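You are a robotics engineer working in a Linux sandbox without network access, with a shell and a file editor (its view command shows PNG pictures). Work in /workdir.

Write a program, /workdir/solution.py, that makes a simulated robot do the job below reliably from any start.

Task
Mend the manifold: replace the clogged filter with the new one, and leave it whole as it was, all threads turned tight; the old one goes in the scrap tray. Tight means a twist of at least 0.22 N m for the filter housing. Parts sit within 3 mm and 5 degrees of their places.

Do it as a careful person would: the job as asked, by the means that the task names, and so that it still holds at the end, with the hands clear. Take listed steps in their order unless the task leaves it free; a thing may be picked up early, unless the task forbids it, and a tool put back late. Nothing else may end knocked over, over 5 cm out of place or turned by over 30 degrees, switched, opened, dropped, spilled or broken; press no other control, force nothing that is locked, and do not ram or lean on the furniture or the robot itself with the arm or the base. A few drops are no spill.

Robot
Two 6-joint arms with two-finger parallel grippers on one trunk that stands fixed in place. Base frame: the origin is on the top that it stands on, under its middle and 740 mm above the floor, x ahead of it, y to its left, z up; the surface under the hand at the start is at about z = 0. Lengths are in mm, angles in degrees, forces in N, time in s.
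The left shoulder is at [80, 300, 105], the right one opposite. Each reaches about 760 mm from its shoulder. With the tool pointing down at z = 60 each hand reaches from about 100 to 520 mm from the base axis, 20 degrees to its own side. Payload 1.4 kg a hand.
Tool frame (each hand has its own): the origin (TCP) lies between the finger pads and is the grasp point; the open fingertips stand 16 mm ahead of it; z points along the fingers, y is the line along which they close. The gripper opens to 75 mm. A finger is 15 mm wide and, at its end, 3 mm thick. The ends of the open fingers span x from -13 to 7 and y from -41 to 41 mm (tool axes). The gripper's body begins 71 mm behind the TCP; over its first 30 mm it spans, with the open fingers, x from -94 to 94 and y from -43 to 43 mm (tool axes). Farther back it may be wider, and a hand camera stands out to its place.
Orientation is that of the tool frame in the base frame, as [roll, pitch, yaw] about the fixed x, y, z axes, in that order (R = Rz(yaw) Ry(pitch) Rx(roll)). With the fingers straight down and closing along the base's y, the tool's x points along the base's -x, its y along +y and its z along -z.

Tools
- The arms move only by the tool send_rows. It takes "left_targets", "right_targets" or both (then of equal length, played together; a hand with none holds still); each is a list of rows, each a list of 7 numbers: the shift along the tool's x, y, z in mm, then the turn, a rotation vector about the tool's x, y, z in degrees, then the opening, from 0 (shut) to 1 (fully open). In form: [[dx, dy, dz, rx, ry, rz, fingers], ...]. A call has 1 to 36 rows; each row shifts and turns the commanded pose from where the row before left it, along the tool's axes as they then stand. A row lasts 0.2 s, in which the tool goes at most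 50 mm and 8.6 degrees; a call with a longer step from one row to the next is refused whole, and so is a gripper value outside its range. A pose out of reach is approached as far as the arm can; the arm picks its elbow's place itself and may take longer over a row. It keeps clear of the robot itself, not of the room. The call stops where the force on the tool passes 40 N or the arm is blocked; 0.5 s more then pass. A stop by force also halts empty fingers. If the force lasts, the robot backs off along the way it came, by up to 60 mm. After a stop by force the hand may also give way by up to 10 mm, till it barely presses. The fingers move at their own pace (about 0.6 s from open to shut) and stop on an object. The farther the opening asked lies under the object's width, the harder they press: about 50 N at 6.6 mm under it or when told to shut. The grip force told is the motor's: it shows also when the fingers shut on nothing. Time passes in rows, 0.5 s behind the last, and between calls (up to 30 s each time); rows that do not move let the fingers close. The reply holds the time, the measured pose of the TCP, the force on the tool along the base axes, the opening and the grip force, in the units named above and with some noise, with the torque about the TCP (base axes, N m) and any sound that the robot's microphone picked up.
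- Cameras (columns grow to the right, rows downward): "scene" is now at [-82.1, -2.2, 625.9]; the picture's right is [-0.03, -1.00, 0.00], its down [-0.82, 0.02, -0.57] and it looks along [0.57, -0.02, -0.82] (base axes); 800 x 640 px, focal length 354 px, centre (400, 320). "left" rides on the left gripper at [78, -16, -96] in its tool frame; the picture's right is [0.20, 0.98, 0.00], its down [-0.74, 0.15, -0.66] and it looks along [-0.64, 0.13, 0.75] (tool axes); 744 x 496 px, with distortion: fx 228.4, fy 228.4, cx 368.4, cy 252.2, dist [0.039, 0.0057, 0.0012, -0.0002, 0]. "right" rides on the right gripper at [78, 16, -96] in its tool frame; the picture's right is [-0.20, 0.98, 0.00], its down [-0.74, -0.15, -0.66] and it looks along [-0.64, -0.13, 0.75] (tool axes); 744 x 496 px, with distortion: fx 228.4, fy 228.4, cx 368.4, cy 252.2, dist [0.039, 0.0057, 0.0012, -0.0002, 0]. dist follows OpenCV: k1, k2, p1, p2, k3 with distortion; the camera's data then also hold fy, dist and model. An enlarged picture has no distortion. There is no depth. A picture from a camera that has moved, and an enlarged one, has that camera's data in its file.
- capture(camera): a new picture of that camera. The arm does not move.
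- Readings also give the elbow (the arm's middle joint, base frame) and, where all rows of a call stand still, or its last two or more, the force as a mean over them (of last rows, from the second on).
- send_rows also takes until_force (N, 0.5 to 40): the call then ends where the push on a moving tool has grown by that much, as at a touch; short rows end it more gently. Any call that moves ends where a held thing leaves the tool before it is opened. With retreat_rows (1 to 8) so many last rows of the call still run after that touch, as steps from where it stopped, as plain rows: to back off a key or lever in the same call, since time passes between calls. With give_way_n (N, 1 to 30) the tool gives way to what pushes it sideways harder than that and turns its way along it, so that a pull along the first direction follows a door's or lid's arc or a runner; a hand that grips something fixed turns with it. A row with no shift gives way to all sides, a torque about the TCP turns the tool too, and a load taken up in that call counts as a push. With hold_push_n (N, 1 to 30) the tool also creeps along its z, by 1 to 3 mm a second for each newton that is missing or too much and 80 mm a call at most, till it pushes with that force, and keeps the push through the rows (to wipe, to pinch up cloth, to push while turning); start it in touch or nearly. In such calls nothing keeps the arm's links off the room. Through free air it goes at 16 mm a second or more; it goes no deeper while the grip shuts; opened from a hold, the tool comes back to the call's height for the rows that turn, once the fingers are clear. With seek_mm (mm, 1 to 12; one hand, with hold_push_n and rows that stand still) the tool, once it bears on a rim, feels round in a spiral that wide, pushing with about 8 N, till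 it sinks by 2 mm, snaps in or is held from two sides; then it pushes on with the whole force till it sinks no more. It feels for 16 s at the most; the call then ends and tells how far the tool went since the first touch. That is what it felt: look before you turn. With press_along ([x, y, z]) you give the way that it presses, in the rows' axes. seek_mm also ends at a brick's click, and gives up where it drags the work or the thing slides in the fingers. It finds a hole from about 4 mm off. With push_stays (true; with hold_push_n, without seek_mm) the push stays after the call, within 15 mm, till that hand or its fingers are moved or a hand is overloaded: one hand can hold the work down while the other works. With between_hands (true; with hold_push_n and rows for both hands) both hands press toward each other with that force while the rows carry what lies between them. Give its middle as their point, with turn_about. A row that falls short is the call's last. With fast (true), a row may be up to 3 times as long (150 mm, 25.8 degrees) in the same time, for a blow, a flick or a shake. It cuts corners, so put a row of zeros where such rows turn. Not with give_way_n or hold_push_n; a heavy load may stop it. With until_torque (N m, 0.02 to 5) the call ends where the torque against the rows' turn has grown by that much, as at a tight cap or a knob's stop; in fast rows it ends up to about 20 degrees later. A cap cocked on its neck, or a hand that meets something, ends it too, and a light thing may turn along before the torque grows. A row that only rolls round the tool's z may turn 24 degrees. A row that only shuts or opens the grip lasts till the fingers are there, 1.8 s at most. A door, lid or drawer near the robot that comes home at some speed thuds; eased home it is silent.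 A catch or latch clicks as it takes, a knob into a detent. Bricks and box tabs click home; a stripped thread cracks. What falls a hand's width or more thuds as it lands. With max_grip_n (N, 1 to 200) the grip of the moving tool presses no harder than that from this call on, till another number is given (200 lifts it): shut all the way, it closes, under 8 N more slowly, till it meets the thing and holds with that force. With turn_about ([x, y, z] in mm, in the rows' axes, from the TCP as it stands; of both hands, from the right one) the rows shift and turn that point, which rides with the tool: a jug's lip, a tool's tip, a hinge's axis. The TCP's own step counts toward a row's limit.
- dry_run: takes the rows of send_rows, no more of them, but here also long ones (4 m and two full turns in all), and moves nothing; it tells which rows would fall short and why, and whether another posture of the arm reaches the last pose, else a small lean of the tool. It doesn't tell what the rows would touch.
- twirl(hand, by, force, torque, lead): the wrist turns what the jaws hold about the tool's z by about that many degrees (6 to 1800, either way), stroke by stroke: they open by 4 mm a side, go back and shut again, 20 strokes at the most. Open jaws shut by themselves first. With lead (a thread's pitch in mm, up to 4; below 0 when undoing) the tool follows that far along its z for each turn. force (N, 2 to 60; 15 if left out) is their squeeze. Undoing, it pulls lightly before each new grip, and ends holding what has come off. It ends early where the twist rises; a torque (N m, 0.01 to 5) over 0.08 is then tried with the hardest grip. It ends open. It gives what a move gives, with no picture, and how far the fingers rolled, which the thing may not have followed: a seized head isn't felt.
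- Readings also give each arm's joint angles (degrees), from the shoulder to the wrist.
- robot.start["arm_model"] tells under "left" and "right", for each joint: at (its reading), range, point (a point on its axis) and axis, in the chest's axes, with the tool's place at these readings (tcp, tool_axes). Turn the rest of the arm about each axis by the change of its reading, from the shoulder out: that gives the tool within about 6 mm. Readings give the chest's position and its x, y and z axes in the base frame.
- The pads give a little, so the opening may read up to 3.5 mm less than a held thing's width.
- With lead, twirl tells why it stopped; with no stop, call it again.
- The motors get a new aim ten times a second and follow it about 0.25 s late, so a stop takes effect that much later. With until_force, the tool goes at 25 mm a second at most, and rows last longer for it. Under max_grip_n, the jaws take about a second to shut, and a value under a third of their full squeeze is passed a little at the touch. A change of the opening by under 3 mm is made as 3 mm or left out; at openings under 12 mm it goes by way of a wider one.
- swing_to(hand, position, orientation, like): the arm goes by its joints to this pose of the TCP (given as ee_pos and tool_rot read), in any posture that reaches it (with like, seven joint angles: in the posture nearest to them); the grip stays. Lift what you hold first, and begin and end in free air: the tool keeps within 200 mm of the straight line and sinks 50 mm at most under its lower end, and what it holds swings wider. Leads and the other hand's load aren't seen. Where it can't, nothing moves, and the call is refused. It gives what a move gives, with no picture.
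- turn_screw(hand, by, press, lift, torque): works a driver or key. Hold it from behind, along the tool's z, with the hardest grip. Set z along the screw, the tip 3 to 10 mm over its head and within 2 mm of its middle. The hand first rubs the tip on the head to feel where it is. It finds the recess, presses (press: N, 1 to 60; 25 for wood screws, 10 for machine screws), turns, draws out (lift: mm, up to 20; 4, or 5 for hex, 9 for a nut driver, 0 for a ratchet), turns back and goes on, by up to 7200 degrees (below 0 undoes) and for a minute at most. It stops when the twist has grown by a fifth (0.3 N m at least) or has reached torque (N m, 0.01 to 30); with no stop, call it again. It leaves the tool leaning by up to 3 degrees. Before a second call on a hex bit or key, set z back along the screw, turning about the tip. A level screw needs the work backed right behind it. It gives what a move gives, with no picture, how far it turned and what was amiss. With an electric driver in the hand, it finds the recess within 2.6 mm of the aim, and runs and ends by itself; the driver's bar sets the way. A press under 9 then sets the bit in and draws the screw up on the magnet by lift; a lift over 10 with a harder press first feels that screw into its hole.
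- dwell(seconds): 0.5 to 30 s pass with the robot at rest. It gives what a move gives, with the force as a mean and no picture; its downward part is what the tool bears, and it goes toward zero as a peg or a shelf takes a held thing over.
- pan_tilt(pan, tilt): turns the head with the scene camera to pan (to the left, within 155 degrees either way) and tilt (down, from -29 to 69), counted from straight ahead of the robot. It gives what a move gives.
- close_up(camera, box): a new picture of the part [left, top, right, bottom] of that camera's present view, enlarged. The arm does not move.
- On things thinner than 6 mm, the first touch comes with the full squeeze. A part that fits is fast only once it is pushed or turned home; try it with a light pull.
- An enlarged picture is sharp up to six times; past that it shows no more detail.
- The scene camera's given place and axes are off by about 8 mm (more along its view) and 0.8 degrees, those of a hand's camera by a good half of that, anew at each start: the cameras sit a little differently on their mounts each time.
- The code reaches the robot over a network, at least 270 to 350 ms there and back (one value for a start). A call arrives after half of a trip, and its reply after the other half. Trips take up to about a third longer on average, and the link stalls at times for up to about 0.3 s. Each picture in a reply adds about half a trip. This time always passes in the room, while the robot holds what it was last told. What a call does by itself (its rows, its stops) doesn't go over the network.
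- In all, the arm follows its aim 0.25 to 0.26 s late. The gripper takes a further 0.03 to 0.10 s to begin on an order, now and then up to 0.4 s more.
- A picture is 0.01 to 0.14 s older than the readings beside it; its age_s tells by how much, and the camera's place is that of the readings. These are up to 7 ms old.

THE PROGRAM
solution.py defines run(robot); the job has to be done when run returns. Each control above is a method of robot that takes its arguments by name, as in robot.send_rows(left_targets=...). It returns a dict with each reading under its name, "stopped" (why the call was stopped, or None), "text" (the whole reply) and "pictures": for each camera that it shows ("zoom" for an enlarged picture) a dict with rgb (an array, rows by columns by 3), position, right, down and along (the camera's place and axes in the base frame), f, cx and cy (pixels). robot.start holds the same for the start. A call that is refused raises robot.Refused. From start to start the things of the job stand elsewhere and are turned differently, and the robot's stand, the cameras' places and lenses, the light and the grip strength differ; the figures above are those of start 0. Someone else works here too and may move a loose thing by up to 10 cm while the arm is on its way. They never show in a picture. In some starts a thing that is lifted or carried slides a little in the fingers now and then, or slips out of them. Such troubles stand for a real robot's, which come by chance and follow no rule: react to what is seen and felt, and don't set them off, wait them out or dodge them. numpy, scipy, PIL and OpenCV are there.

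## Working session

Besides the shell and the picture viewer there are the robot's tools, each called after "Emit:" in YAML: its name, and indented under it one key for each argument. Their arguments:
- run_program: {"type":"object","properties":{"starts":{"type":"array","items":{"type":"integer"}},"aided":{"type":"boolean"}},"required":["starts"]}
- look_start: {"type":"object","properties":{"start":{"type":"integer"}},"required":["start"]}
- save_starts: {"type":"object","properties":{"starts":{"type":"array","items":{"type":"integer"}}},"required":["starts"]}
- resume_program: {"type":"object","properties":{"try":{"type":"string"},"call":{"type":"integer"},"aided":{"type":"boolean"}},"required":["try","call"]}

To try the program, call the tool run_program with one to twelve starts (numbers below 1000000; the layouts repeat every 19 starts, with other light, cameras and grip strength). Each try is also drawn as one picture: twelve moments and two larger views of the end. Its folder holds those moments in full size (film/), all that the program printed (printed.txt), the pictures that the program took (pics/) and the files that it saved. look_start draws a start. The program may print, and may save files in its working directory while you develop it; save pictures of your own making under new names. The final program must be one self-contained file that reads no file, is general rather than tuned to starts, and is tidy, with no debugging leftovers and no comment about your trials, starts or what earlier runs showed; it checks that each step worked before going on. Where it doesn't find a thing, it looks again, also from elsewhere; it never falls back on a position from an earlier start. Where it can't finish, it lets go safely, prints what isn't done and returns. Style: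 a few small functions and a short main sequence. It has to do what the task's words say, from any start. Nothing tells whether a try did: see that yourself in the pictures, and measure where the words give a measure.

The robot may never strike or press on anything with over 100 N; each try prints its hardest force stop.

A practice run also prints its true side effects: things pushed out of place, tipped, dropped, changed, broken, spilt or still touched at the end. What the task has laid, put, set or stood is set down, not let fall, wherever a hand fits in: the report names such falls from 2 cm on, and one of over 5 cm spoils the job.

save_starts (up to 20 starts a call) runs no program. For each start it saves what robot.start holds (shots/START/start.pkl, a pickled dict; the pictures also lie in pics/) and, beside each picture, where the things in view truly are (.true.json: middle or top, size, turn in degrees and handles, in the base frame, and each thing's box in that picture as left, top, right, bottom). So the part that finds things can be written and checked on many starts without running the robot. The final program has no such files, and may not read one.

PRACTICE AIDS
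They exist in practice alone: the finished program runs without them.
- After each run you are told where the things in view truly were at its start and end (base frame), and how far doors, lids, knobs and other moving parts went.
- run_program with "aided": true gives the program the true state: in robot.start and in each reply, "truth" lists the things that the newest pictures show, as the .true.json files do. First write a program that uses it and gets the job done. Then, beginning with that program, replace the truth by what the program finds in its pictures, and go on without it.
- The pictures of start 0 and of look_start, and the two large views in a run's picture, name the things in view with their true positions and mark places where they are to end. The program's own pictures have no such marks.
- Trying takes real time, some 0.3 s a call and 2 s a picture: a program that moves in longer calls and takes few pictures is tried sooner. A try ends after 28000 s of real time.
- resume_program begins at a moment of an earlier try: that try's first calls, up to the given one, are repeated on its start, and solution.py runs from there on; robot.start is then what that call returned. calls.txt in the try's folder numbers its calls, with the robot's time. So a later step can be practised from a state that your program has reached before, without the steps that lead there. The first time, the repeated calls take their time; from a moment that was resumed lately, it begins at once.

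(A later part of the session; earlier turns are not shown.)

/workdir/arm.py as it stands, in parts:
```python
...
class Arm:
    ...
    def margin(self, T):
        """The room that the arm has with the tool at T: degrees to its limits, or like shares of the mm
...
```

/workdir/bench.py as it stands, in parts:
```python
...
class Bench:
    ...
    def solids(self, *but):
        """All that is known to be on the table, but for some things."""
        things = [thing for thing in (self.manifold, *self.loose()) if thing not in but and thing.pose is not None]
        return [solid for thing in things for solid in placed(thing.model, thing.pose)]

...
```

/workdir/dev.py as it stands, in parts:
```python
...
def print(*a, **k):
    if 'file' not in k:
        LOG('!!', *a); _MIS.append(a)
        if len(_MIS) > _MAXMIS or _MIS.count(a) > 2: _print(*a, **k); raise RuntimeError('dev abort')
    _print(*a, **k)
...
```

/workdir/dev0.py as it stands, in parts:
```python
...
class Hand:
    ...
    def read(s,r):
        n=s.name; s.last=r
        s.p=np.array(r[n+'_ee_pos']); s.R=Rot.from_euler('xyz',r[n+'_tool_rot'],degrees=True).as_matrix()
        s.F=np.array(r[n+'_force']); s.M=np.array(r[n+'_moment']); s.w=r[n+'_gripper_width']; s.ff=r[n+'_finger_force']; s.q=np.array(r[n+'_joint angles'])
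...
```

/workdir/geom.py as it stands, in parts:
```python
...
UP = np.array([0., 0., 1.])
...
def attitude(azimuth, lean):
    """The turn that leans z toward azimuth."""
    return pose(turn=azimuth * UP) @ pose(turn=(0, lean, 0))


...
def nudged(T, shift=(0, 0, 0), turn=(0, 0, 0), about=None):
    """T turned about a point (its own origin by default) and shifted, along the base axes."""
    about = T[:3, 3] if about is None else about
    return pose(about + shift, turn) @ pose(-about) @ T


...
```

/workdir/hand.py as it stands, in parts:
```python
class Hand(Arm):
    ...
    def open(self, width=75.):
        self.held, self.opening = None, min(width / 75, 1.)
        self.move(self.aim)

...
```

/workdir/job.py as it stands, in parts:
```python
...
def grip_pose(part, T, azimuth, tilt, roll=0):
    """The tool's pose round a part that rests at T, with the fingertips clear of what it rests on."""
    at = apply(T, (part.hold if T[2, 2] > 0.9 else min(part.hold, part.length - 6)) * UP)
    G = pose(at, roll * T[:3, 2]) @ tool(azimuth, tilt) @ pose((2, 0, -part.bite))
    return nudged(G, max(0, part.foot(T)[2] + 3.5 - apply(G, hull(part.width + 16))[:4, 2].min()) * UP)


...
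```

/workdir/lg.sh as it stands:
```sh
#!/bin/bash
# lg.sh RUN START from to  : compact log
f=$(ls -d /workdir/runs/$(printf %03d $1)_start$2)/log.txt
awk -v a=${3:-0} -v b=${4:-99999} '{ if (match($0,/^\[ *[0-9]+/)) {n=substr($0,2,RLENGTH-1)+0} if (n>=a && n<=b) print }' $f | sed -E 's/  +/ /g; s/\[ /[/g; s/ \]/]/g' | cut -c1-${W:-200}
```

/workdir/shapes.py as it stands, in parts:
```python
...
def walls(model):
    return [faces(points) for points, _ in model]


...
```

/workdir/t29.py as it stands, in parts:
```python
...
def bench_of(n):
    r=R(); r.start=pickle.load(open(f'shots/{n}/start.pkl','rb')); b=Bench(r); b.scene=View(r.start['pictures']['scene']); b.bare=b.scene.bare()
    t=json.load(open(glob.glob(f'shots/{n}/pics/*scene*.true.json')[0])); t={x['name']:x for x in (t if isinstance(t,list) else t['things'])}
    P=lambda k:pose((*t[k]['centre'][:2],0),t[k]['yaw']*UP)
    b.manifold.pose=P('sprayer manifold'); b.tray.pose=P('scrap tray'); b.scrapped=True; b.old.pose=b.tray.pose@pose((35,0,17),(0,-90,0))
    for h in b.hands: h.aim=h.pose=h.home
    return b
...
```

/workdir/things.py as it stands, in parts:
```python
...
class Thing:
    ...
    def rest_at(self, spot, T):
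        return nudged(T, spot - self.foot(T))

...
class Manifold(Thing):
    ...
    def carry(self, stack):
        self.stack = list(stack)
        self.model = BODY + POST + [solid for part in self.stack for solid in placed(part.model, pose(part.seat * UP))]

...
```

Emit:
run_program:
  starts: [114,115,116,117,118,119,120,121,122,123,124,130]
  aided: true

```text
start 114: the program ran to its end; ended at 1213 s after 490 calls; force stops 0; side effects: spray plug on the floor; picture: runs/033_start114/film.png
truly, at the start (base frame, mm): sprayer manifold middle [260.0, -93.0, 61.0], turned -114.0 degrees; new filter middle [286.0, -231.0, 44.0], turned -134.0 degrees; filter housing middle [260.0, -93.0, 104.0], turned -114.0 degrees; scrap tray inside top [282.0, 189.0, 4.0], turned -62.0 degrees; sprayer leaflet middle [503.0, -183.0, 133.0], turned -88.0 degrees; sprayer parts board middle [262.0, -326.0, 12.0], turned -80.0 degrees; scrap tray middle [282.0, 189.0, 15.0], turned -62.0 degrees
truly, at the end (base frame, mm): sprayer manifold middle [260.0, -93.0, 61.0], turned -114.0 degrees; new filter middle [260.0, -94.0, 101.0], turned -152.0 degrees; filter housing middle [193.0, 39.0, 52.0], turned -117.0 degrees; clogged filter middle [281.0, 174.0, 17.0], turned -10.0 degrees; scrap tray inside top [282.0, 189.0, 4.0], turned -62.0 degrees; sprayer parts board middle [261.0, -326.0, 12.0], turned -80.0 degrees; scrap tray middle [282.0, 189.0, 15.0], turned -62.0 degrees; sprayer leaflet middle [514.0, -184.0, 133.0], turned -86.0 degrees
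truly, parts that move: laser level switch turns from -10 (shut) to 10 (open) degrees: -10 at the start, -10 to -10 on the way, -10 at the end
Looking again: the stopper slipped out of the fingers.
Looking again: the stopper slipped out of the fingers.
Stopped, as the stopper is not to be seen. Not done: putting on the stopper, putting on the housing, tightening the housing.

start 115: the program ran to its end; ended at 1014 s after 598 calls; force stops 0; side effects: none; picture: runs/033_start115/film.png
truly, at the start (base frame, mm): sprayer manifold middle [285.0, 37.0, 61.0], turned -78.0 degrees; new filter middle [287.0, -186.0, 44.0], turned 151.0 degrees; filter housing middle [285.0, 37.0, 104.0], turned -78.0 degrees; scrap tray inside top [259.0, 319.0, 4.0], turned -61.0 degrees; sprayer parts board middle [273.0, -275.0, 12.0], turned -79.0 degrees; scrap tray middle [259.0, 319.0, 15.0], turned -61.0 degrees; sprayer leaflet middle [526.0, -34.0, 133.0], turned -89.0 degrees
truly, at the end (base frame, mm): sprayer manifold middle [284.0, 38.0, 61.0], turned -77.0 degrees; filter housing middle [284.0, 38.0, 104.0], turned -82.0 degrees; clogged filter middle [252.0, 336.0, 17.0], turned -179.0 degrees; scrap tray inside top [258.0, 319.0, 4.0], turned -61.0 degrees; scrap tray middle [258.0, 319.0, 15.0], turned -61.0 degrees; sprayer parts board middle [273.0, -275.0, 12.0], turned -79.0 degrees; laser level switch middle [320.0, -820.0, 147.0], turned to -10.0 degrees (shut -10.0, open 10.0); laser level middle [320.0, -820.0, 95.0], turned 90.0 degrees
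truly, parts that move: laser level switch turns from -10 (shut) to 10 (open) degrees: -10 at the start, -10 to -10 on the way, -10 at the end; pendulum lock turns from -10 (shut) to 10 (open) degrees: -10 at the start, -10 to -10 on the way, -10 at the end
Looking again: the stopper slipped out of the fingers.
The manifold is mended.

start 116: the program ran to its end; ended at 1109 s after 580 calls; force stops 0; side effects: none; picture: runs/033_start116/film.png
truly, at the start (base frame, mm): sprayer manifold middle [337.0, 93.0, 61.0], turned -149.0 degrees; new filter middle [290.0, -265.0, 44.0], turned -154.0 degrees; filter housing middle [337.0, 93.0, 104.0], turned -149.0 degrees; scrap tray inside top [310.0, 329.0, 4.0], turned -66.0 degrees; scrap tray middle [310.0, 329.0, 15.0], turned -66.0 degrees; sprayer parts board middle [272.0, -213.0, 12.0], turned -105.0 degrees; sprayer leaflet middle [573.0, 110.0, 133.0], turned -96.0 degrees
truly, at the end (base frame, mm): sprayer manifold middle [335.0, 94.0, 61.0], turned -148.0 degrees; filter housing middle [335.0, 94.0, 104.0], turned 160.0 degrees; clogged filter middle [323.0, 331.0, 17.0], turned 14.0 degrees; scrap tray inside top [310.0, 329.0, 4.0], turned -66.0 degrees; scrap tray middle [310.0, 329.0, 15.0], turned -66.0 degrees; sprayer parts board middle [272.0, -213.0, 12.0], turned -105.0 degrees; laser level switch middle [370.0, -770.0, 147.0], turned to -10.0 degrees (shut -10.0, open 10.0); laser level middle [370.0, -770.0, 95.0], turned 90.0 degrees
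truly, parts that move: laser level switch turns from -10 (shut) to 10 (open) degrees: -10 at the start, -10 to -10 on the way, -10 at the end; pendulum lock turns from -10 (shut) to 10 (open) degrees: -10 at the start, -10 to -10 on the way, -10 at the end
Looking again: the stopper slipped out of the fingers.
Looking again: the stopper rests otherwise than it seemed.
The manifold is mended.

start 117: the program ran to its end; ended at 1006 s after 535 calls; force stops 0; side effects: none; picture: runs/033_start117/film.png
truly, at the start (base frame, mm): sprayer manifold middle [326.0, -27.0, 61.0], turned -81.0 degrees; new filter middle [336.0, -238.0, 44.0], turned 118.0 degrees; filter housing middle [326.0, -27.0, 104.0], turned -81.0 degrees; scrap tray inside top [274.0, 265.0, 4.0], turned -79.0 degrees; sprayer parts board middle [318.0, -305.0, 12.0], turned -103.0 degrees; scrap tray middle [274.0, 265.0, 15.0], turned -79.0 degrees; sprayer leaflet middle [581.0, -23.0, 133.0], turned -83.0 degrees
truly, at the end (base frame, mm): sprayer manifold middle [326.0, -27.0, 61.0], turned -81.0 degrees; filter housing middle [326.0, -27.0, 104.0], turned -64.0 degrees; clogged filter middle [273.0, 257.0, 17.0], turned -3.0 degrees; scrap tray inside top [274.0, 265.0, 4.0], turned -79.0 degrees; sprayer parts board middle [318.0, -305.0, 12.0], turned -103.0 degrees; scrap tray middle [274.0, 265.0, 15.0], turned -79.0 degrees; laser level switch middle [370.0, -870.0, 147.0], turned to -10.0 degrees (shut -10.0, open 10.0)
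truly, parts that move: laser level switch turns from -10 (shut) to 10 (open) degrees: -10 at the start, -10 to -10 on the way, -10 at the end
The manifold is mended.

start 118: the program ran to its end; ended at 943 s after 554 calls; force stops 0; side effects: none; picture: runs/033_start118/film.png
truly, at the start (base frame, mm): sprayer manifold middle [270.0, 34.0, 61.0], turned -94.0 degrees; new filter middle [234.0, -292.0, 44.0], turned 39.0 degrees; filter housing middle [270.0, 34.0, 104.0], turned -94.0 degrees; scrap tray inside top [254.0, 243.0, 4.0], turned -102.0 degrees; sprayer parts board middle [267.0, -320.0, 12.0], turned -74.0 degrees; scrap tray middle [254.0, 243.0, 15.0], turned -102.0 degrees; sprayer leaflet middle [477.0, 36.0, 133.0], turned -91.0 degrees
truly, at the end (base frame, mm): sprayer manifold middle [270.0, 34.0, 61.0], turned -94.0 degrees; filter housing middle [270.0, 34.0, 104.0], turned -88.0 degrees; clogged filter middle [250.0, 237.0, 17.0], turned -9.0 degrees; scrap tray inside top [254.0, 243.0, 4.0], turned -102.0 degrees; sprayer parts board middle [267.0, -320.0, 12.0], turned -74.0 degrees; scrap tray middle [254.0, 243.0, 15.0], turned -102.0 degrees; laser level switch middle [270.0, -870.0, 147.0], turned to -10.0 degrees (shut -10.0, open 10.0); laser level middle [270.0, -870.0, 95.0], turned 90.0 degrees
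truly, parts that move: pendulum lock turns from -10 (shut) to 10 (open) degrees: -10 at the start, -10 to -10 on the way, -10 at the end; laser level switch turns from -10 (shut) to 10 (open) degrees: -10 at the start, -10 to -10 on the way, -10 at the end
Looking again: the new filter slipped out of the fingers.
The manifold is mended.

start 119: the program ran to its end; ended at 1234 s after 449 calls; force stops 0; side effects: spray leaflet is still touched; picture: runs/033_start119/film.png
truly, at the start (base frame, mm): sprayer manifold middle [154.0, -64.0, 61.0], turned -65.0 degrees; new filter middle [293.0, -298.0, 44.0], turned 149.0 degrees; filter housing middle [154.0, -64.0, 104.0], turned -65.0 degrees; scrap tray inside top [260.0, 144.0, 4.0], turned -82.0 degrees; sprayer parts board middle [295.0, -353.0, 12.0], turned -97.0 degrees; scrap tray middle [260.0, 144.0, 15.0], turned -82.0 degrees; sprayer leaflet middle [494.0, 22.0, 133.0], turned -87.0 degrees
truly, at the end (base frame, mm): sprayer manifold middle [154.0, -65.0, 61.0], turned -66.0 degrees; new filter middle [153.0, -65.0, 101.0], turned 144.0 degrees; filter stopper middle [153.0, -66.0, 138.0], turned -121.0 degrees; filter housing middle [223.0, -33.0, 49.0], turned 5.0 degrees; clogged filter middle [272.0, 144.0, 17.0], turned -56.0 degrees; scrap tray inside top [260.0, 144.0, 4.0], turned -82.0 degrees; sprayer parts board middle [295.0, -353.0, 12.0], turned -97.0 degrees; sprayer leaflet middle [597.0, 53.0, 133.0], turned -71.0 degrees; scrap tray middle [260.0, 144.0, 15.0], turned -82.0 degrees
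Looking again: the housing slipped out of the fingers.
Looking again: the housing is not where it was.
Looking again: the housing is not where it was.
Looking again: the housing is not where it was.
EXC RuntimeError('dev abort') at call [449, 1233.2]

start 120: the program ran to its end; ended at 1009 s after 543 calls; force stops 0; side effects: none; picture: runs/033_start120/film.png
truly, at the start (base frame, mm): sprayer manifold middle [315.0, 9.0, 61.0], turned -133.0 degrees; new filter middle [296.0, -256.0, 44.0], turned 159.0 degrees; filter housing middle [315.0, 9.0, 104.0], turned -133.0 degrees; scrap tray inside top [378.0, 243.0, 4.0], turned -95.0 degrees; scrap tray middle [378.0, 243.0, 15.0], turned -95.0 degrees; sprayer parts board middle [308.0, -266.0, 12.0], turned -126.0 degrees; sprayer leaflet middle [587.0, -104.0, 133.0], turned -92.0 degrees
truly, at the end (base frame, mm): sprayer manifold middle [315.0, 9.0, 61.0], turned -133.0 degrees; filter housing middle [315.0, 9.0, 104.0], turned -127.0 degrees; clogged filter middle [373.0, 240.0, 17.0], turned -2.0 degrees; scrap tray inside top [379.0, 243.0, 4.0], turned -95.0 degrees; sprayer parts board middle [308.0, -266.0, 12.0], turned -126.0 degrees; scrap tray middle [379.0, 243.0, 15.0], turned -95.0 degrees
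The manifold is mended.

start 121: the program ran to its end; ended at 907 s after 498 calls; force stops 0; side effects: none; picture: runs/033_start121/film.png
truly, at the start (base frame, mm): sprayer manifold middle [187.0, 30.0, 61.0], turned -106.0 degrees; new filter middle [267.0, -147.0, 44.0], turned -99.0 degrees; filter housing middle [187.0, 30.0, 104.0], turned -106.0 degrees; scrap tray inside top [243.0, 359.0, 4.0], turned -95.0 degrees; scrap tray middle [243.0, 359.0, 15.0], turned -95.0 degrees; sprayer parts board middle [255.0, -215.0, 12.0], turned -72.0 degrees; sprayer leaflet middle [517.0, 56.0, 133.0], turned -96.0 degrees
truly, at the end (base frame, mm): sprayer manifold middle [183.0, 35.0, 61.0], turned -102.0 degrees; filter housing middle [183.0, 35.0, 104.0], turned -10.0 degrees; clogged filter middle [239.0, 374.0, 17.0], turned -171.0 degrees; scrap tray inside top [243.0, 359.0, 4.0], turned -95.0 degrees; scrap tray middle [243.0, 359.0, 15.0], turned -95.0 degrees; sprayer parts board middle [255.0, -215.0, 12.0], turned -72.0 degrees; laser level switch middle [320.0, -770.0, 147.0], turned to -10.0 degrees (shut -10.0, open 10.0); laser level middle [320.0, -770.0, 95.0], turned 90.0 degrees
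truly, parts that move: laser level switch turns from -10 (shut) to 10 (open) degrees: -10 at the start, -10 to -10 on the way, -10 at the end; pendulum lock turns from -10 (shut) to 10 (open) degrees: -10 at the start, -10 to -10 on the way, -10 at the end
The manifold is mended.

start 122: the program ran to its end; ended at 1248 s after 628 calls; force stops 0; side effects: none; picture: runs/033_start122/film.png
truly, at the start (base frame, mm): sprayer manifold middle [188.0, -11.0, 61.0], turned -114.0 degrees; new filter middle [425.0, -247.0, 13.0], turned -94.0 degrees; filter housing middle [188.0, -11.0, 104.0], turned -114.0 degrees; scrap tray inside top [374.0, 225.0, 4.0], turned -68.0 degrees; scrap tray middle [374.0, 225.0, 15.0], turned -68.0 degrees; sprayer parts board middle [279.0, -285.0, 12.0], turned -93.0 degrees; sprayer leaflet middle [587.0, 4.0, 133.0], turned -93.0 degrees
truly, at the end (base frame, mm): sprayer manifold middle [191.0, -15.0, 61.0], turned -111.0 degrees; filter housing middle [191.0, -15.0, 104.0], turned 80.0 degrees; clogged filter middle [377.0, 226.0, 17.0], turned 158.0 degrees; scrap tray inside top [372.0, 226.0, 4.0], turned -69.0 degrees; sprayer parts board middle [278.0, -283.0, 12.0], turned -92.0 degrees; scrap tray middle [372.0, 226.0, 15.0], turned -69.0 degrees
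Looking again: the housing slipped out of the fingers.
The manifold is mended.

start 123: the program ran to its end; ended at 1027 s after 580 calls; force stops 0; side effects: none; picture: runs/033_start123/film.png
truly, at the start (base frame, mm): sprayer manifold middle [256.0, 39.0, 61.0], turned -62.0 degrees; new filter middle [392.0, -229.0, 44.0], turned 159.0 degrees; filter housing middle [256.0, 39.0, 104.0], turned -62.0 degrees; scrap tray inside top [327.0, 295.0, 4.0], turned -83.0 degrees; scrap tray middle [327.0, 295.0, 15.0], turned -83.0 degrees; sprayer parts board middle [316.0, -211.0, 12.0], turned -89.0 degrees; sprayer leaflet middle [558.0, 64.0, 133.0], turned -93.0 degrees
truly, at the end (base frame, mm): sprayer manifold middle [255.0, 39.0, 61.0], turned -62.0 degrees; filter housing middle [255.0, 39.0, 104.0], turned -55.0 degrees; clogged filter middle [329.0, 308.0, 17.0], turned 172.0 degrees; scrap tray inside top [327.0, 295.0, 4.0], turned -83.0 degrees; scrap tray middle [327.0, 295.0, 15.0], turned -83.0 degrees; sprayer parts board middle [316.0, -211.0, 12.0], turned -89.0 degrees; laser level switch middle [370.0, -770.0, 147.0], turned to -10.0 degrees (shut -10.0, open 10.0); laser level middle [370.0, -770.0, 95.0], turned 90.0 degrees
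truly, parts that move: laser level switch turns from -10 (shut) to 10 (open) degrees: -10 at the start, -10 to -10 on the way, -10 at the end
Looking again: the stopper slipped out of the fingers.
The manifold is mended.

start 124: the program ran to its end; ended at 594 s after 337 calls; force stops 0; side effects: spray bowl is still touched; picture: runs/033_start124/film.png
truly, at the start (base frame, mm): sprayer manifold middle [315.0, 23.0, 61.0], turned -130.0 degrees; new filter middle [341.0, -256.0, 44.0], turned 39.0 degrees; filter housing middle [315.0, 23.0, 104.0], turned -130.0 degrees; scrap tray inside top [349.0, 258.0, 4.0], turned -66.0 degrees; scrap tray middle [349.0, 258.0, 15.0], turned -66.0 degrees; sprayer parts board middle [338.0, -318.0, 12.0], turned -113.0 degrees; sprayer leaflet middle [568.0, 50.0, 133.0], turned -88.0 degrees
truly, at the end (base frame, mm): sprayer manifold middle [315.0, 23.0, 61.0], turned -130.0 degrees; new filter middle [316.0, 23.0, 101.0], turned 50.0 degrees; filter stopper middle [317.0, 23.0, 138.0], turned -130.0 degrees; filter housing middle [128.0, -220.0, 25.0], turned -154.0 degrees; clogged filter middle [347.0, 275.0, 17.0], turned 165.0 degrees; scrap tray inside top [349.0, 259.0, 4.0], turned -66.0 degrees; sprayer parts board middle [345.0, -325.0, 12.0], turned -115.0 degrees; scrap tray middle [349.0, 259.0, 15.0], turned -66.0 degrees
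Looking again: the housing slipped out of the fingers.
Stopped, as the housing is out of reach. Not done: putting on the housing, tightening the housing.

start 130: the program ran to its end; ended at 1157 s after 624 calls; force stops 0; side effects: none; picture: runs/033_start130/film.png
truly, at the start (base frame, mm): sprayer manifold middle [273.0, 22.0, 61.0], turned -73.0 degrees; new filter middle [372.0, -220.0, 13.0], turned -82.0 degrees; filter housing middle [273.0, 22.0, 104.0], turned -73.0 degrees; scrap tray inside top [244.0, 232.0, 4.0], turned -110.0 degrees; sprayer parts board middle [241.0, -273.0, 12.0], turned -84.0 degrees; scrap tray middle [244.0, 232.0, 15.0], turned -110.0 degrees; sprayer leaflet middle [523.0, 125.0, 133.0], turned -83.0 degrees
truly, at the end (base frame, mm): sprayer manifold middle [273.0, 21.0, 61.0], turned -73.0 degrees; filter housing middle [273.0, 21.0, 104.0], turned -105.0 degrees; clogged filter middle [240.0, 228.0, 17.0], turned 157.0 degrees; scrap tray inside top [244.0, 232.0, 4.0], turned -110.0 degrees; sprayer parts board middle [238.0, -274.0, 12.0], turned -83.0 degrees; scrap tray middle [244.0, 232.0, 15.0], turned -110.0 degrees; laser level switch middle [320.0, -820.0, 147.0], turned to -10.0 degrees (shut -10.0, open 10.0); laser level middle [320.0, -820.0, 95.0], turned 90.0 degrees; sprayer leaflet middle [523.0, 125.0, 133.0], turned -83.0 degrees
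truly, parts that move: laser level switch turns from -10 (shut) to 10 (open) degrees: -10 at the start, -10 to -10 on the way, -10 at the end; pendulum lock turns from -10 (shut) to 10 (open) degrees: -10 at the start, -10 to -10 on the way, -10 at the end
Looking again: the old filter slipped out of the fingers.
Looking again: the right hand was held up.
The manifold is mended.
```

```bash
cd /workdir; W=300 ./lg.sh 33 114 | awk '/DROP/{f=1} f' | sed -E 's/ M \[[^]]*\]//' | grep -v -E "fit survey/find (mani|tray|hous|filt)" | cut -c1-210 | head -52
```

```text
[272 483.0] DROP stopper from [344.1 -462.7 92.5]
[274 487.6] put_on/go_over/travel r [343.8 -462.4 93.2] e [-0. 1.1 -3.9] [0.3 0.5 0.2] F [0.8 -0.2 -1.4] w 0.0 14.9 
[274 487.6] !! Looking again: the stopper slipped out of the fingers.
[274 487.6] == survey ['new'] unsure stopper held [None, None]
[275 489.0] survey/clear_hands/open r [343.7 -462.6 93.5] e [-0.1 0.9 -3.6] [0.3 0.4 0.2] F [0.7 -0.4 0.1] w 26.0 0.1 
[276 491.1] clear_hands/go_over/travel r [262.8 -441.1 216.5] e [2.1 -0.5 -3.5] [0.6 0.1 0.8] F [1.2 0.9 -1.2] w 26.0 0.1 
[277 491.1] T filsto[396,-402,11]y-135t180
[278 491.1] fit survey filter q=0.86 d=12 [242.1 -92.2 109.8] moved [-3.3 0.9 1.8] axis [3.6 -0.9 57.2]
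[278 491.1] fit survey stopper q=0.21 d=12 [250.2 -93.3 148.2] moved [4.7 -0.2 3.7] axis [0.2 0.3 57.3]
[280 491.1] fit survey/find stopper q=0.09 d=42 [338.9 -481.1 16.] moved [4.9 -20.1 4.4] axis [0.7 -0.4 57.3]
[281 491.1] fit survey/find stopper q=0.84 d=42 [386.1 -406.5 13.] moved [2.1 1.5 2.5] axis [1.7 -1. -57.3]
[282 491.1] plan stopper 0.6s None
[282 491.1] plan stopper 0.8s None
[282 491.1] plan stopper 0.9s None
[282 491.1] plan stopper 0.8s None
[282 491.1] plan stopper 1.7s ('right', '[380.7 -411.1 21.1] z[27. 22.7 -45.2] x[-34.6 -29. -35.3] m21', '[337. -481.2 24.4] z[17.2 29.9 -45.8] x[22.9 39.6 34.5] m23')
[283 508.0] close_in/go_over/travel r [392. -399.5 84.5] e [0.1 -2. 2.2] [-0.6 -0.1 -0.7] F [1.1 -1.7 1.6] w 26.0 0.0 
[284 509.1] close_in/go_over/travel r [391.6 -399.8 77.1] e [-0.3 -2.3 3.2] [-0.7 -0.2 -0.7] F [0.2 0.1 1.] w 26.0 0.1 
[285 510.3] take/close_in/open r [391.8 -399.7 76.7] e [-0.1 -2.2 2.8] [-0.7 -0.2 -0.6] F [-0.2 0.2 0.3] w 57.0 0.0 
[286 510.3] fit close_in/check_rest/see stopper q=0.73 d=35 [406.3 -402.6 18.6] moved [9. -9.7 3.2] axis [5.5 2.7 -57.]
[287 510.3] fit take/close_in/see stopper q=0.72 d=35 [406.1 -402.6 18.7] moved [-0.2 -0.1 0.2] axis [5.6 2.5 -57.]
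[288 517.5] take/close_in/reach r [401.3 -406. 51.1] e [1.1 -0.5 3.6] [-0.7 -0.1 -0.2] F [0.3 -0.1 1.1] w 57.0 0.1 
[289 517.5] fit take/close_in/see stopper q=0.72 d=12 [400.9 -407.4 20.4] moved [-5.2 -4.8 1.6] axis [4.8 1.5 -57.1]
[290 519.9] take/close_in/reach r [393.7 -409.3 29.8] e [-0.3 2.1 5.2] [0.1 -0.2 0.2] F [-0.3 -0.4 1.1] w 57.0 0.0 
[291 521.0] take/close_in/reach r [395.1 -411.7 27.3] e [0.1 2.5 4.7] [0.2 -0.3 0.4] F [0.4 -1.5 0.2] w 57.0 0.2 
[292 521.0] fit take/close_in/see stopper q=0.71 d=6 [400.2 -407.3 20.9] moved [-0.8 0.1 0.6] axis [4.7 1.5 -57.1]
[293 522.8] take/close_in/reach r [395.5 -412.7 26.9] e [1.6 1.2 3.1] [-0.2 -0.8 0.1] F [-1. 1.3 -1.1] w 57.0 0.0 
[294 524.0] take/close_in/reach r [395.3 -412.8 27.1] e [2.7 0.5 1.8] [-0.6 -1.2 -0.1] F [0.4 1.2 0.2] w 57.0 0.1 
[295 525.0] take/close_in/reach r [393.7 -412.2 28.] e [2.3 0.5 1.4] [-0.5 -0.9 -0.2] F [-1. 0.5 -0.1] w 57.0 0.0 
[296 527.7] take/take/shut_on r [392.4 -412.6 27.7] e [1. 0.1 1.1] [-0.5 -0.7 0.4] F [0.5 0.5 0.] w 25.5 17.4 
[297 529.2] take/take/reach r [391.6 -411.2 55.] e [-1.6 1. -7.3] [0.2 0.7 0.5] F [0.3 -0.1 -0.7] w 25.5 16.8 
[298 530.2] take/take/reach r [393.4 -411.5 64.1] e [-2.3 1.7 -6.6] [0.4 0.8 0.2] F [1.7 -0.9 -1.] w 25.5 17.2 
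[299 530.2] T filsto[396,-402,46]y-135t180
[299 530.2] fit take/see_held/see stopper q=0.81 d=5 [401.2 -406. 57.4] moved [1.2 0.6 0.3] axis [5.2 1.6 -57.]
[300 532.4] set_down/go_over/travel r [393.4 -412.4 85.4] e [-2.4 0.8 -5.6] [0.2 0.5 0.1] F [0.7 1.4 -2.1] w 25.5 16.8 
[301 538.4] set_down/go_over/travel r [349.3 -465.1 92.7] e [0.5 2. 1.7] [-0.3 -0.7 0.6] F [-0.7 2.7 -0.3] w 25.5 16.7 
[302 539.5] set_down/go_over/travel r [350.9 -467.2 85.6] e [2.2 -0.1 7.3] [-0.5 -0.9 0.5] F [-0.3 0.5 -0.2] w 25.5 17.2 
[303 539.5] T filsto[357,-449,71]y67t106
[303 539.5] fit set_down/see_held/see stopper q=0.79 d=5 [353.6 -463.2 75.6] moved [0.1 -0.6 0.6] axis [27.5 48.2 -14.3]
[304 541.8] set_aside/set_down/reach r [348.5 -466.9 53.] e [2. -0.7 6.6] [-0.4 -1. 0.4] F [0.8 -0.3 -0.3] w 25.5 17.3 
[305 542.8] set_aside/set_down/lower r [348.5 -466.7 48.4] e [2. -0.4 6.] [-0.2 -1. 0.4] F [0.6 0.2 1.3] w 25.5 17.4 
[306 543.9] set_aside/set_down/lower r [348.2 -466.6 44.7] e [1.6 -0.3 6.3] [-0.2 -1. 0.4] F [-0.4 -0.6 1.] w 25.5 17.1 
[307 545.0] set_aside/set_down/lower r [348.3 -466.9 39.7] e [1.7 -0.6 5.3] [-0.2 -1. 0.4] F [0.4 0.7 0.5] w 25.5 17.3 
[308 546.1] set_aside/set_down/lower r [348.2 -467.1 36.1] e [1.5 -0.8 5.7] [-0.2 -1. 0.4] F [0.5 0.1 -0.2] w 25.5 17.2 
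[309 547.1] set_aside/set_down/lower r [348.4 -467. 32.4] e [1.7 -0.6 6.] [-0.2 -0.9 0.4] F [0.5 0.1 1.2] w 25.5 16.4 
[310 548.3] set_aside/set_down/lower r [348.2 -466.1 29.6] e [1.4 0.3 7.2] [-0.2 -0.9 0.5] F [-0.1 1.1 2.9] w 25.5 17.2 
[311 549.5] set_aside/set_down/lower r [348.2 -466.2 29.3] e [1.4 0.2 10.9] [-0.2 -1. 0.5] F [-0.7 0.2 3.4] w 25.5 17.2 
[312 550.5] set_aside/set_down/lower r [348.2 -466.3 29.1] e [1.4 0.1 14.7] [-0.1 -1.1 0.3] F [-1.1 -0.1 4.9] w 25.5 16.9 
[313 551.7] set_aside/set_down/lower r [348. -466.3 29.5] e [1.2 0.1 10.1] [0.1 -1.1 0.2] F [0.1 -0.1 2.4] w 25.5 17.0 
[314 553.0] set_aside/set_down/open r [348. -466.8 26.8] e [1.2 -0.4 7.4] [0. -1. 0.3] F [-0.2 -0.2 3.5] w 50.4 0.0 
[315 554.5] put_on/set_aside/set_down r [347.7 -465.4 59.7] e [0.9 1. -4.7] [0.9 -0.3 0.2] F [1. 0.7 -1.1] w 50.5 0.1 
[315 554.5] == survey ['new'] unsure None held [None, None]
```

```bash
cd /workdir && W=330 ./lg.sh 33 114 316 400 | sed -E 's/ M \[[^]]*\]//' | grep -v -E "fit survey/find (mani|tray|hous|filt)" | cut -c1-250 | awk '{print} /!!/{exit}' | grep -v "close_in/reach"; W=200 ./lg.sh 33 114 340 500 | grep " T " | head
```

```text
[316 555.6] clear_hands/go_over/travel r [347.6 -465.8 78.5] e [0.8 0.7 -4.4] [0.8 -0.2 0.1] F [-0.5 1.6 -0.1] w 50.5 0.0 
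[317 560.2] clear_hands/go_over/travel r [261.1 -440.2 219.7] e [0.4 0.5 -0.3] [0.9 0.2 -0.2] F [0.5 -2. 1.6] w 50.5 0.0 
[318 560.2] T filsto[354,-449,13]y56t93
[321 560.2] fit survey/find stopper q=0.77 d=42 [343.4 -455.4 14.7] moved [4. 19.7 -2.6] axis [25.9 51. -2.7]
[322 560.2] plan stopper 4.5s None
[322 560.2] plan stopper 10.6s ('right', '[348.2 -445.8 21.5] z[-13. -25.5 -49.6] x[22.5 44.2 -28.6] m19', '[168.2 119.7 24.1] z[40.4 2.8 -40.5] x[40.4 2.8 40.5] m4')
[323 584.1] close_in/go_over/travel r [358.3 -432.8 83.9] e [-1.2 -0.6 1.6] [0.4 -0.6 0.2] F [-2.8 -0.1 0.3] w 50.5 0.0 
[324 585.2] close_in/go_over/travel r [359.5 -433. 83.7] e [0. -0.7 5.4] [0.3 -0.7 0.1] F [0.6 0. 1.] w 50.5 0.1 
[325 586.6] take/close_in/open r [359.1 -433. 82.5] e [-0.4 -0.7 4.2] [0.4 -0.6 0.] F [-0.5 -0.3 0.5] w 56.5 0.1 
[326 586.6] fit close_in/check_rest/see stopper q=0.77 d=35 [354.7 -450.7 9.] moved [0.1 -9. -8.] axis [24.7 51.7 -0.1]
[327 586.6] fit take/close_in/see stopper q=0.76 d=35 [354.6 -450.7 9.1] moved [-0. 0.1 0.1] axis [26. 51.1 0.2]
[329 593.1] fit take/close_in/see stopper q=0.79 d=12 [351.4 -454.5 9.5] moved [-3.2 -3.9 0.4] axis [26.7 50.6 2.2]
[336 600.9] fit take/close_in/see stopper q=0.82 d=6 [351.4 -456.4 10.1] moved [-0. -1.9 0.5] axis [27. 50.5 1.7]
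[343 611.1] take/take/shut_on r [343.5 -441.9 16.7] e [4.5 -3. 4.5] [-1.2 -1. -0.2] F [1.6 0.3 2.6] w 25.6 16.9 
[344 612.9] take/take/reach r [349.9 -443.6 39.9] e [-2.1 0.5 -7.7] [0.1 1.1 -0.1] F [0. 0.3 -1.7] w 25.6 17.5 
[345 614.2] take/take/reach r [357.2 -446.2 53.2] e [-1.3 1.5 -6.6] [0.6 0.9 0.2] F [-1.3 0.5 -2.5] w 25.6 16.8 
[346 614.2] T filsto[357,-448,48]y141t92
[346 614.2] fit take/see_held/see stopper q=0.77 d=5 [353. -454.2 47.1] moved [3.5 -1.1 0.7] axis [29.3 49.2 2.3]
[347 617.0] set_down/go_over/travel r [358.8 -446.4 118.2] e [0.2 1.3 -7.3] [0.6 0.9 0.2] F [-0.1 1. -2.8] w 25.6 16.9 
[348 625.1] set_down/go_over/travel r [285.7 65.3 205.5] e [-0.8 -2.9 1.4] [0.3 -0. -0.3] F [-0.9 -3.1 -0.9] w 25.6 17.0 
[349 630.9] set_down/go_over/travel r [179.6 133.4 180.3] e [-0.3 -0.3 3.9] [1.8 1.1 -0.6] F [0.5 -1.9 -0.5] w 25.6 16.7 
[350 632.7] set_down/go_over/travel r [178.7 133.8 78.9] e [-1.2 0.2 4.6] [0.8 0.8 -0.4] F [0. -0.2 1.2] w 25.6 17.2 
[351 632.7] T filsto[195,130,76]y166t12
[351 632.7] fit set_down/see_held/see stopper q=0.66 d=5 [181.6 133.3 68.9] moved [-0.3 -0.6 0.] axis [17.2 1. 54.6]
[352 635.4] set_aside/set_down/reach r [180.3 134. 50.7] e [-0.9 0.1 5.] [0.7 1.1 -0.5] F [0.8 -1.1 1.2] w 25.6 17.5 
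[353 636.5] set_aside/set_down/lower r [180.3 133.7 46.6] e [-0.9 -0.2 4.9] [0.7 1.1 -0.5] F [1.1 -0.6 1.7] w 25.6 16.9 
[354 637.7] set_aside/set_down/lower r [180.3 134.4 41.4] e [-0.9 0.5 3.7] [0.7 1.1 -0.5] F [0.4 0.5 0.6] w 25.6 16.8 
[355 638.8] set_aside/set_down/lower r [180. 133.7 38.6] e [-1.2 -0.2 4.8] [0.7 1. -0.5] F [-1.3 -0.2 1.6] w 25.6 16.8 
[356 640.0] set_aside/set_down/lower r [179.9 133.8 38.4] e [-1.3 -0.1 8.6] [0.7 1. -0.5] F [-0.5 -1.4 4.8] w 25.5 16.1 
[357 641.2] set_aside/set_down/lower r [179.8 133.8 38.3] e [-1.4 -0.1 12.5] [0.7 0.9 -0.5] F [-0.5 -1.9 4.3] w 25.5 16.8 
[358 642.3] set_aside/set_down/lower r [179.9 133.8 38.8] e [-1.4 -0.1 7.9] [0.7 0.9 -0.5] F [0.6 0.4 3.9] w 25.6 16.6 
[359 643.5] set_aside/set_down/open r [181.2 131.6 42.7] e [-0.1 -2.3 11.8] [-0. -0.6 -0.2] F [0. -2.4 5.8] w 50.2 0.0 
[360 645.0] put_on/set_aside/set_down r [182. 131.2 68.4] e [0.8 -2.7 -7.5] [-1. -0.7 -0.2] F [-0.7 2.1 -0.9] w 50.6 0.1 
[360 645.0] == survey ['new'] unsure None held [None, None]
[361 646.3] clear_hands/go_over/travel r [182.1 132.4 117.] e [0.9 -1.5 -7.4] [-1.1 -0.7 -0.] F [0.2 -0.1 -1.5] w 50.6 0.1 
[362 654.5] clear_hands/go_over/travel r [390. -219. 213.8] e [-0. 1.1 -1.5] [-0.5 0.6 0.7] F [1.9 1.7 1.6] w 50.6 0.0 
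[363 658.0] clear_hands/go_over/travel r [260.8 -441.7 216.9] e [0.1 -1. -3.1] [0.1 0.3 0.4] F [-0.5 0.5 -1.6] w 50.6 0.0 
[364 658.0] T filsto[180,157,13]y-157t93
[367 658.0] fit survey/find stopper q=0.40 d=42 [165.7 163.7 7.9] moved [-6.5 43.5 -19.3] axis [14. -0.4 55.6]
[368 658.0] fit survey/find stopper q=0.86 d=42 [162.3 159. 24.2] moved [-5.7 -5. 13.7] axis [-16.5 54.8 -3.2]
[369 658.0] plan stopper 0.6s None
[369 658.0] plan stopper 0.8s None
[369 658.0] plan stopper 1.9s ('left', '[163.8 166.6 33.2] z[-14.2 -4.3 -55.3] x[-16.5 54.9 -0.] m-1', '[340.3 441.6 25.6] z[12. -29.7 -47.5] x[17.8 -44. 32.] m24')
[370 675.1] close_in/go_over/travel l [190.2 169.6 131.3] e [1.8 -0.4 2.9] [-0.2 -1. -0.] F [0.8 -0.8 -0.1] w 50.7 0.1 
[371 676.6] close_in/go_over/travel l [189.5 170.7 78.] e [1.1 0.8 3.1] [0. -0.7 -0.] F [-0.7 0. 0.7] w 50.7 0.0 
[372 677.7] take/close_in/open l [189.3 171.1 77.5] e [0.9 1.2 2.6] [-0. -0.6 -0.] F [0.2 -0.6 1.4] w 56.6 0.0 
[373 677.7] fit close_in/check_rest/see stopper q=0.79 d=35 [180.1 159.9 12.7] moved [-8. -3.1 -1.] axis [-15.2 55.2 -1.3]
[374 677.7] fit take/close_in/see stopper q=0.78 d=35 [179.9 159.7 12.5] moved [-0.1 -0.2 -0.1] axis [-15.1 55.3 -1.2]
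[376 683.9] fit take/close_in/see stopper q=0.75 d=12 [180.7 159. 12.6] moved [0.7 -0.7 0.] axis [-15.1 55.2 -1.5]
[378 686.1] fit take/close_in/see stopper q=0.72 d=6 [181.9 159. 12.2] moved [1.2 -0. -0.4] axis [-15.3 55.2 -1.]
[385 696.2] take/take/shut_on l [182.2 166.5 23.1] e [-2.3 2.5 -2.5] [0.7 0.4 0.] F [0.2 -0.4 0.] w 25.5 17.7 
[386 697.9] take/take/reach l [183. 165.4 57.4] e [-1.3 1.8 -4.2] [0.7 0.2 -0.1] F [-0.3 -0.8 -2.3] w 25.5 17.6 
[387 697.9] T filsto[181,155,48]y-157t93
[387 697.9] fit take/see_held/see stopper q=0.77 d=5 [183.5 157. 46.7] moved [0.2 -0.8 0.4] axis [-14.4 55.5 -0.4]
[388 700.5] set_down/go_over/travel l [183.1 166.7 128.1] e [-1.2 3.1 -4.4] [0.7 0.2 -0.1] F [-0.6 0.5 -1.4] w 25.5 17.4 
[389 708.7] set_down/go_over/travel l [360.9 435.8 123.2] e [-1.7 -1.1 -0.6] [0.7 0.1 -0.6] F [-0.2 -1.8 -0.1] w 25.4 18.0 
[390 710.0] set_down/go_over/travel l [364.2 442. 117.7] e [-0.9 -1.1 -1.] [0.6 0. -0.6] F [-0.9 -0.8 -0.6] w 25.4 17.9 
[391 711.8] set_down/go_over/travel l [366.1 444.1 75.2] e [0.9 1. 7.3] [0.6 -0.3 -0.4] F [1.1 1.4 0.6] w 4.5 0.1 ['heard: thud, thud', 'stopped in row 3 (left hand): the held thing left the tool; the commanded pose is now the measured one']
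[391 711.8] !! Looking again: the stopper slipped out of the fingers.
[346 614.2] T filsto[357,-448,48]y141t92
[351 632.7] T filsto[195,130,76]y166t12
[364 658.0] T filsto[180,157,13]y-157t93
[387 697.9] T filsto[181,155,48]y-157t93
[395 718.5] T filsto[55,1608,-727]y65t93
```

```bash
cd /workdir && W=330 ./lg.sh 33 119 | awk '/DROP/{f=1} f' | sed -E 's/ M \[[^]]*\]//' | grep -E "housing|filhou|!!" | cut -c1-150 | head -40
```

```text
[339 600.4] DROP housing from [195.7 -73.4 250.3]
[341 604.1] !! Looking again: the housing slipped out of the fingers.
[341 604.1] == survey ['new', 'stopper'] unsure housing held [None, None]
[344 609.2] T sprman[154,-65,61]y-66t0 newfil[153,-65,101]y144t0 filhou[223,-33,49]y5t127 filsto[153,-66,138]y-121t0
[345 609.2] fit survey housing q=0.21 d=12 [141.1 -48.9 98.4] moved [-2. -0.3 -10.6] axis [-1.7 3. 57.2]
[347 609.2] fit survey/find housing q=0.26 d=42 [301.7 -108.5 44.3] moved [-18.6 -27.3 -7.7] axis [-1.9 -4.6 57.1]
[348 609.2] fit survey/find housing q=0.43 d=42 [472.8 -92.8 30.9] moved [12.8 11.2 -21.1] axis [-2. -57.2 2.]
[349 609.2] fit survey/find housing q=0.41 d=42 [508.2 62.8 36.3] moved [24.2 22.8 -15.7] axis [-7.4 56.7 3.3]
[350 609.2] fit survey/find housing q=0.34 d=42 [51. -227. 29.1] moved [31. 9. -22.9] axis [1.8 56.3 -10.3]
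[351 609.2] fit survey/find housing q=0.34 d=42 [37.8 266.5 19.1] moved [-14.2 -29.5 -32.9] axis [3.8 -56.5 -8.8]
[352 609.2] fit survey/find housing q=0.26 d=42 [41. -292.9 36.6] moved [21. 15.1 -15.4] axis [-38.6 -42.4 -0.8]
[353 609.2] fit survey/find housing q=0.32 d=42 [208.1 162. 48.4] moved [48.1 -26. -3.6] axis [-8. 56.6 4.]
[356 668.8] fit survey/find housing q=0.23 d=42 [350.9 -54.1 57.7] moved [30.5 27.1 5.7] axis [4.1 1.5 57.1]
[357 668.8] fit survey/find housing q=0.28 d=42 [380.2 -446.6 28.2] moved [28.2 -14.6 -23.8] axis [-43. 36. -11.9]
[358 668.8] fit survey/find housing q=0.43 d=42 [472.8 -92.8 30.9] moved [12.8 11.2 -21.1] axis [-1.9 -57.2 1.9]
[359 668.8] fit survey/find housing q=0.50 d=42 [508.9 62.5 34.3] moved [16.9 22.5 -17.7] axis [6.2 -56.8 -3.7]
[360 668.8] fit survey/find housing q=0.32 d=42 [50.4 -226. 31.4] moved [30.4 18. -20.6] axis [1.9 56.1 -11.4]
[361 668.8] fit survey/find housing q=0.32 d=42 [484.5 -369.6 15.9] moved [-23.5 -1.6 -36.1] axis [-28.3 49.3 7.]
[362 668.8] fit survey/find housing q=0.33 d=42 [36.9 264.8 23.9] moved [-15.1 -31.2 -28.1] axis [3.8 -56.5 -8.7]
[362 668.8] plan housing 7.1s ('right', '[512.2 44.5 37.5] z[9.7 29.9 -47.9] x[-12.8 48.5 27.7] m6', '[310.9 -84.6 70.3] z[1.7 49.6 -28.7] x[-1. -28.6
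[366 734.9] fit take/close_in/see housing q=0.32 d=35 [534.8 55.3 13.2] moved [-3.6 15.8 -12.8] axis [8.6 -56.6 -1.2]
[366 734.9] fit take/close_in/see housing q=0.33 d=45 [535.2 53.3 9.9] moved [-3.2 13.8 -16.2] axis [8.6 -56.5 4.7]
[366 734.9] !! Looking again: the housing is not where it was.
[366 734.9] == survey ['new', 'stopper'] unsure housing held [None, None]
[370 745.1] fit survey housing q=0.23 d=12 [149.7 -39.5 114.5] moved [6.6 9. 5.5] axis [-0.7 -0.8 57.3]
[372 745.1] fit survey/find housing q=0.36 d=42 [491. 62.8 31.1] moved [-19.5 0.1 -1.7] axis [13.4 -55.7 2.]
[373 745.1] fit survey/find housing q=0.33 d=42 [50. -225.8 32.6] moved [30. 14.2 -19.4] axis [1.8 56.2 -11.1]
[374 745.1] fit survey/find housing q=0.33 d=42 [36.2 263.4 27.7] moved [-11.8 -28.6 -24.3] axis [3.7 -56.5 -8.8]
[375 745.1] fit survey/find housing q=0.29 d=42 [37.9 332. 20.9] moved [-6.1 -24. -31.1] axis [0.8 -57.2 -2.6]
[376 745.1] fit survey/find housing q=0.33 d=42 [198. 152.1 70.1] moved [38. -35.9 18.1] axis [9.1 -56.6 0.2]
[377 745.1] fit survey/find housing q=0.40 d=42 [222.4 -26.5 15.3] moved [-29.6 -18.5 -36.7] axis [-39.2 -40.3 11.]
[378 745.1] fit survey/find housing q=0.25 d=42 [68.1 -466.9 4.7] moved [-39.9 33.1 -47.3] axis [39. 42. -0.]
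[381 795.1] fit survey/find housing q=0.33 d=42 [499.6 36.6 28.4] moved [-10.9 -26.1 -4.4] axis [5.6 -56.6 6.6]
[382 795.1] fit survey/find housing q=0.40 d=42 [535.7 381.8 15.2] moved [-0.3 -6.2 -36.8] axis [56.4 9.8 -1.6]
[383 795.1] fit survey/find housing q=0.25 d=42 [414.3 494.1 36.5] moved [22.3 -1.9 -15.5] axis [47.5 31.7 4.7]
[384 795.1] fit survey/find housing q=0.33 d=42 [50.8 -226.8 29.7] moved [30.8 13.2 -22.3] axis [1.7 56.3 -10.5]
[385 795.1] fit survey/find housing q=0.33 d=42 [38. 329.3 24.6] moved [18. 41.3 -27.4] axis [0.2 -56.7 -8.5]
[386 795.1] fit survey/find housing q=0.30 d=42 [33.7 -287.4 35.9] moved [13.7 20.6 -16.1] axis [34.1 45.9 4.]
[387 795.1] fit survey/find housing q=0.28 d=42 [512. 472.5 7.5] moved [-24. 4.5 -44.5] axis [28.5 49.4 5.4]
[389 795.1] fit survey/find housing q=0.23 d=42 [543.1 46.7 61.3] moved [32.6 -15.9 28.5] axis [-5.4 -56.5 -7.9]
```

View /workdir/runs/033_start119/film.png

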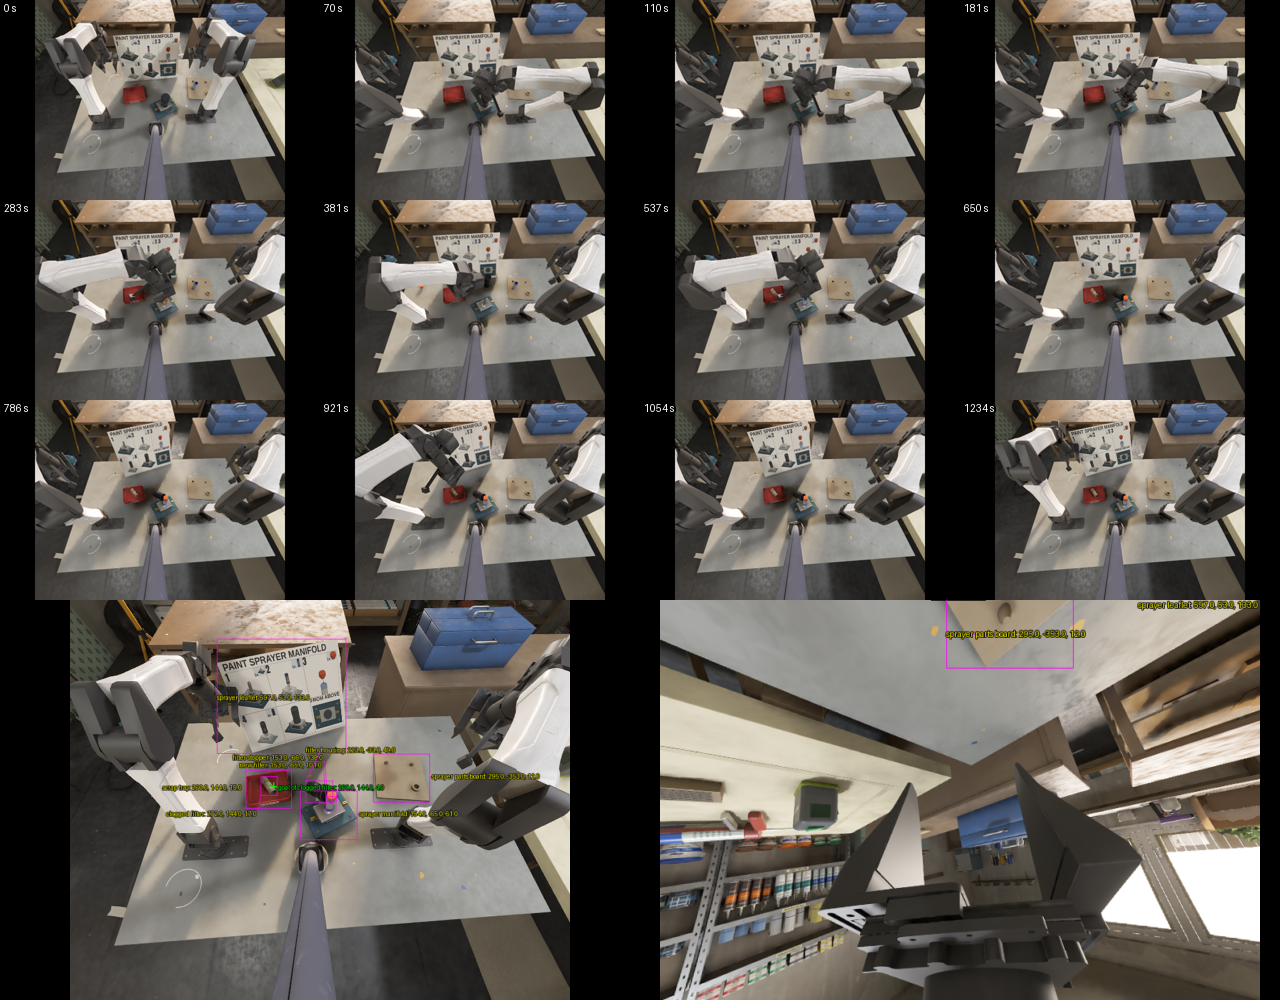

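```bash
cd /workdir && W=200 ./lg.sh 33 124 | awk '/DROP/{f=1} f' | grep -E "DROP|housing q|filhou|plan h" | cut -c1-150 | tail -8;  W=200 ./lg.sh 31 48 | awk '/DROP/{f=1} f' | grep -E "DROP|housing q|filhou|plan h" | cut -c1-150 | tail -4; cat > t34.py <<'E'
exec(open('t29.py').read().split("if __name__")[0])
b=bench_of(10); part=b.housing; b.manifold.carry([b.new,b.stopper]); W=walls(b.solids(part))
for (x,y,az) in ((128,-220,float(sys.argv[1])),):
  part.pose=part.rest_at(np.array([x,y,0.]),attitude(az,90))
  for h in b.hands:
    res=[]
    for hold in (20,50,72,90):
      part.hold=hold
      for a,tl,ro in product((az,az+180),range(-40,41,10),range(-40,41,10)):
        G=grip_pose(part,part.pose,a,tl,ro); res.append((round(min(h.margin(G),h.margin(nudged(G,60*UP)))),hold,a,tl,ro))
    print(h.side,sorted(res)[::-1][:8])
E
```

```text
[118 254.6] fit survey/find housing q=0.27 d=42 [491. 265.3 17.4] moved [-13. -10.7 -34.6] axis [-36.6 -43.9 3.2]
[119 254.6] fit survey/find housing q=0.80 d=42 [124.3 -228. 9.6] moved [32.3 -28. -42.4] axis [25.2 -51.5 0.4]
[161 351.8] fit survey/find housing q=0.84 d=42 [124.5 -228.1 9.3] moved [5.5 -5.7 -15.4] axis [25.1 -51.5 0.4]
[206 416.1] fit survey/find housing q=0.81 d=42 [124.2 -228. 9.8] moved [5.2 -5.5 -14.9] axis [25.2 -51.5 0.3]
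[272 500.4] fit survey/find housing q=0.84 d=42 [124.5 -228.2 9.3] moved [5.6 -5.7 -15.5] axis [25.1 -51.5 0.5]
[337 590.2] fit survey/find housing q=0.82 d=42 [124.2 -228. 9.8] moved [5.2 -5.5 -15.] axis [25.1 -51.5 0.3]
[337 590.2] plan housing 1.0s None
[337 590.2] plan housing 0.8s None
[274 498.9] fit survey/find housing q=0.89 d=42 [126.7 -212.6 27.5] moved [0. -0. -0.1] axis [20.4 -53.6 -0.7]
[343 592.8] fit survey/find housing q=0.88 d=42 [126.8 -212.6 27.4] moved [0. -0. -0.1] axis [20.3 -53.6 -0.7]
[343 592.8] plan housing 0.3s None
[343 592.8] plan housing 0.3s None
```

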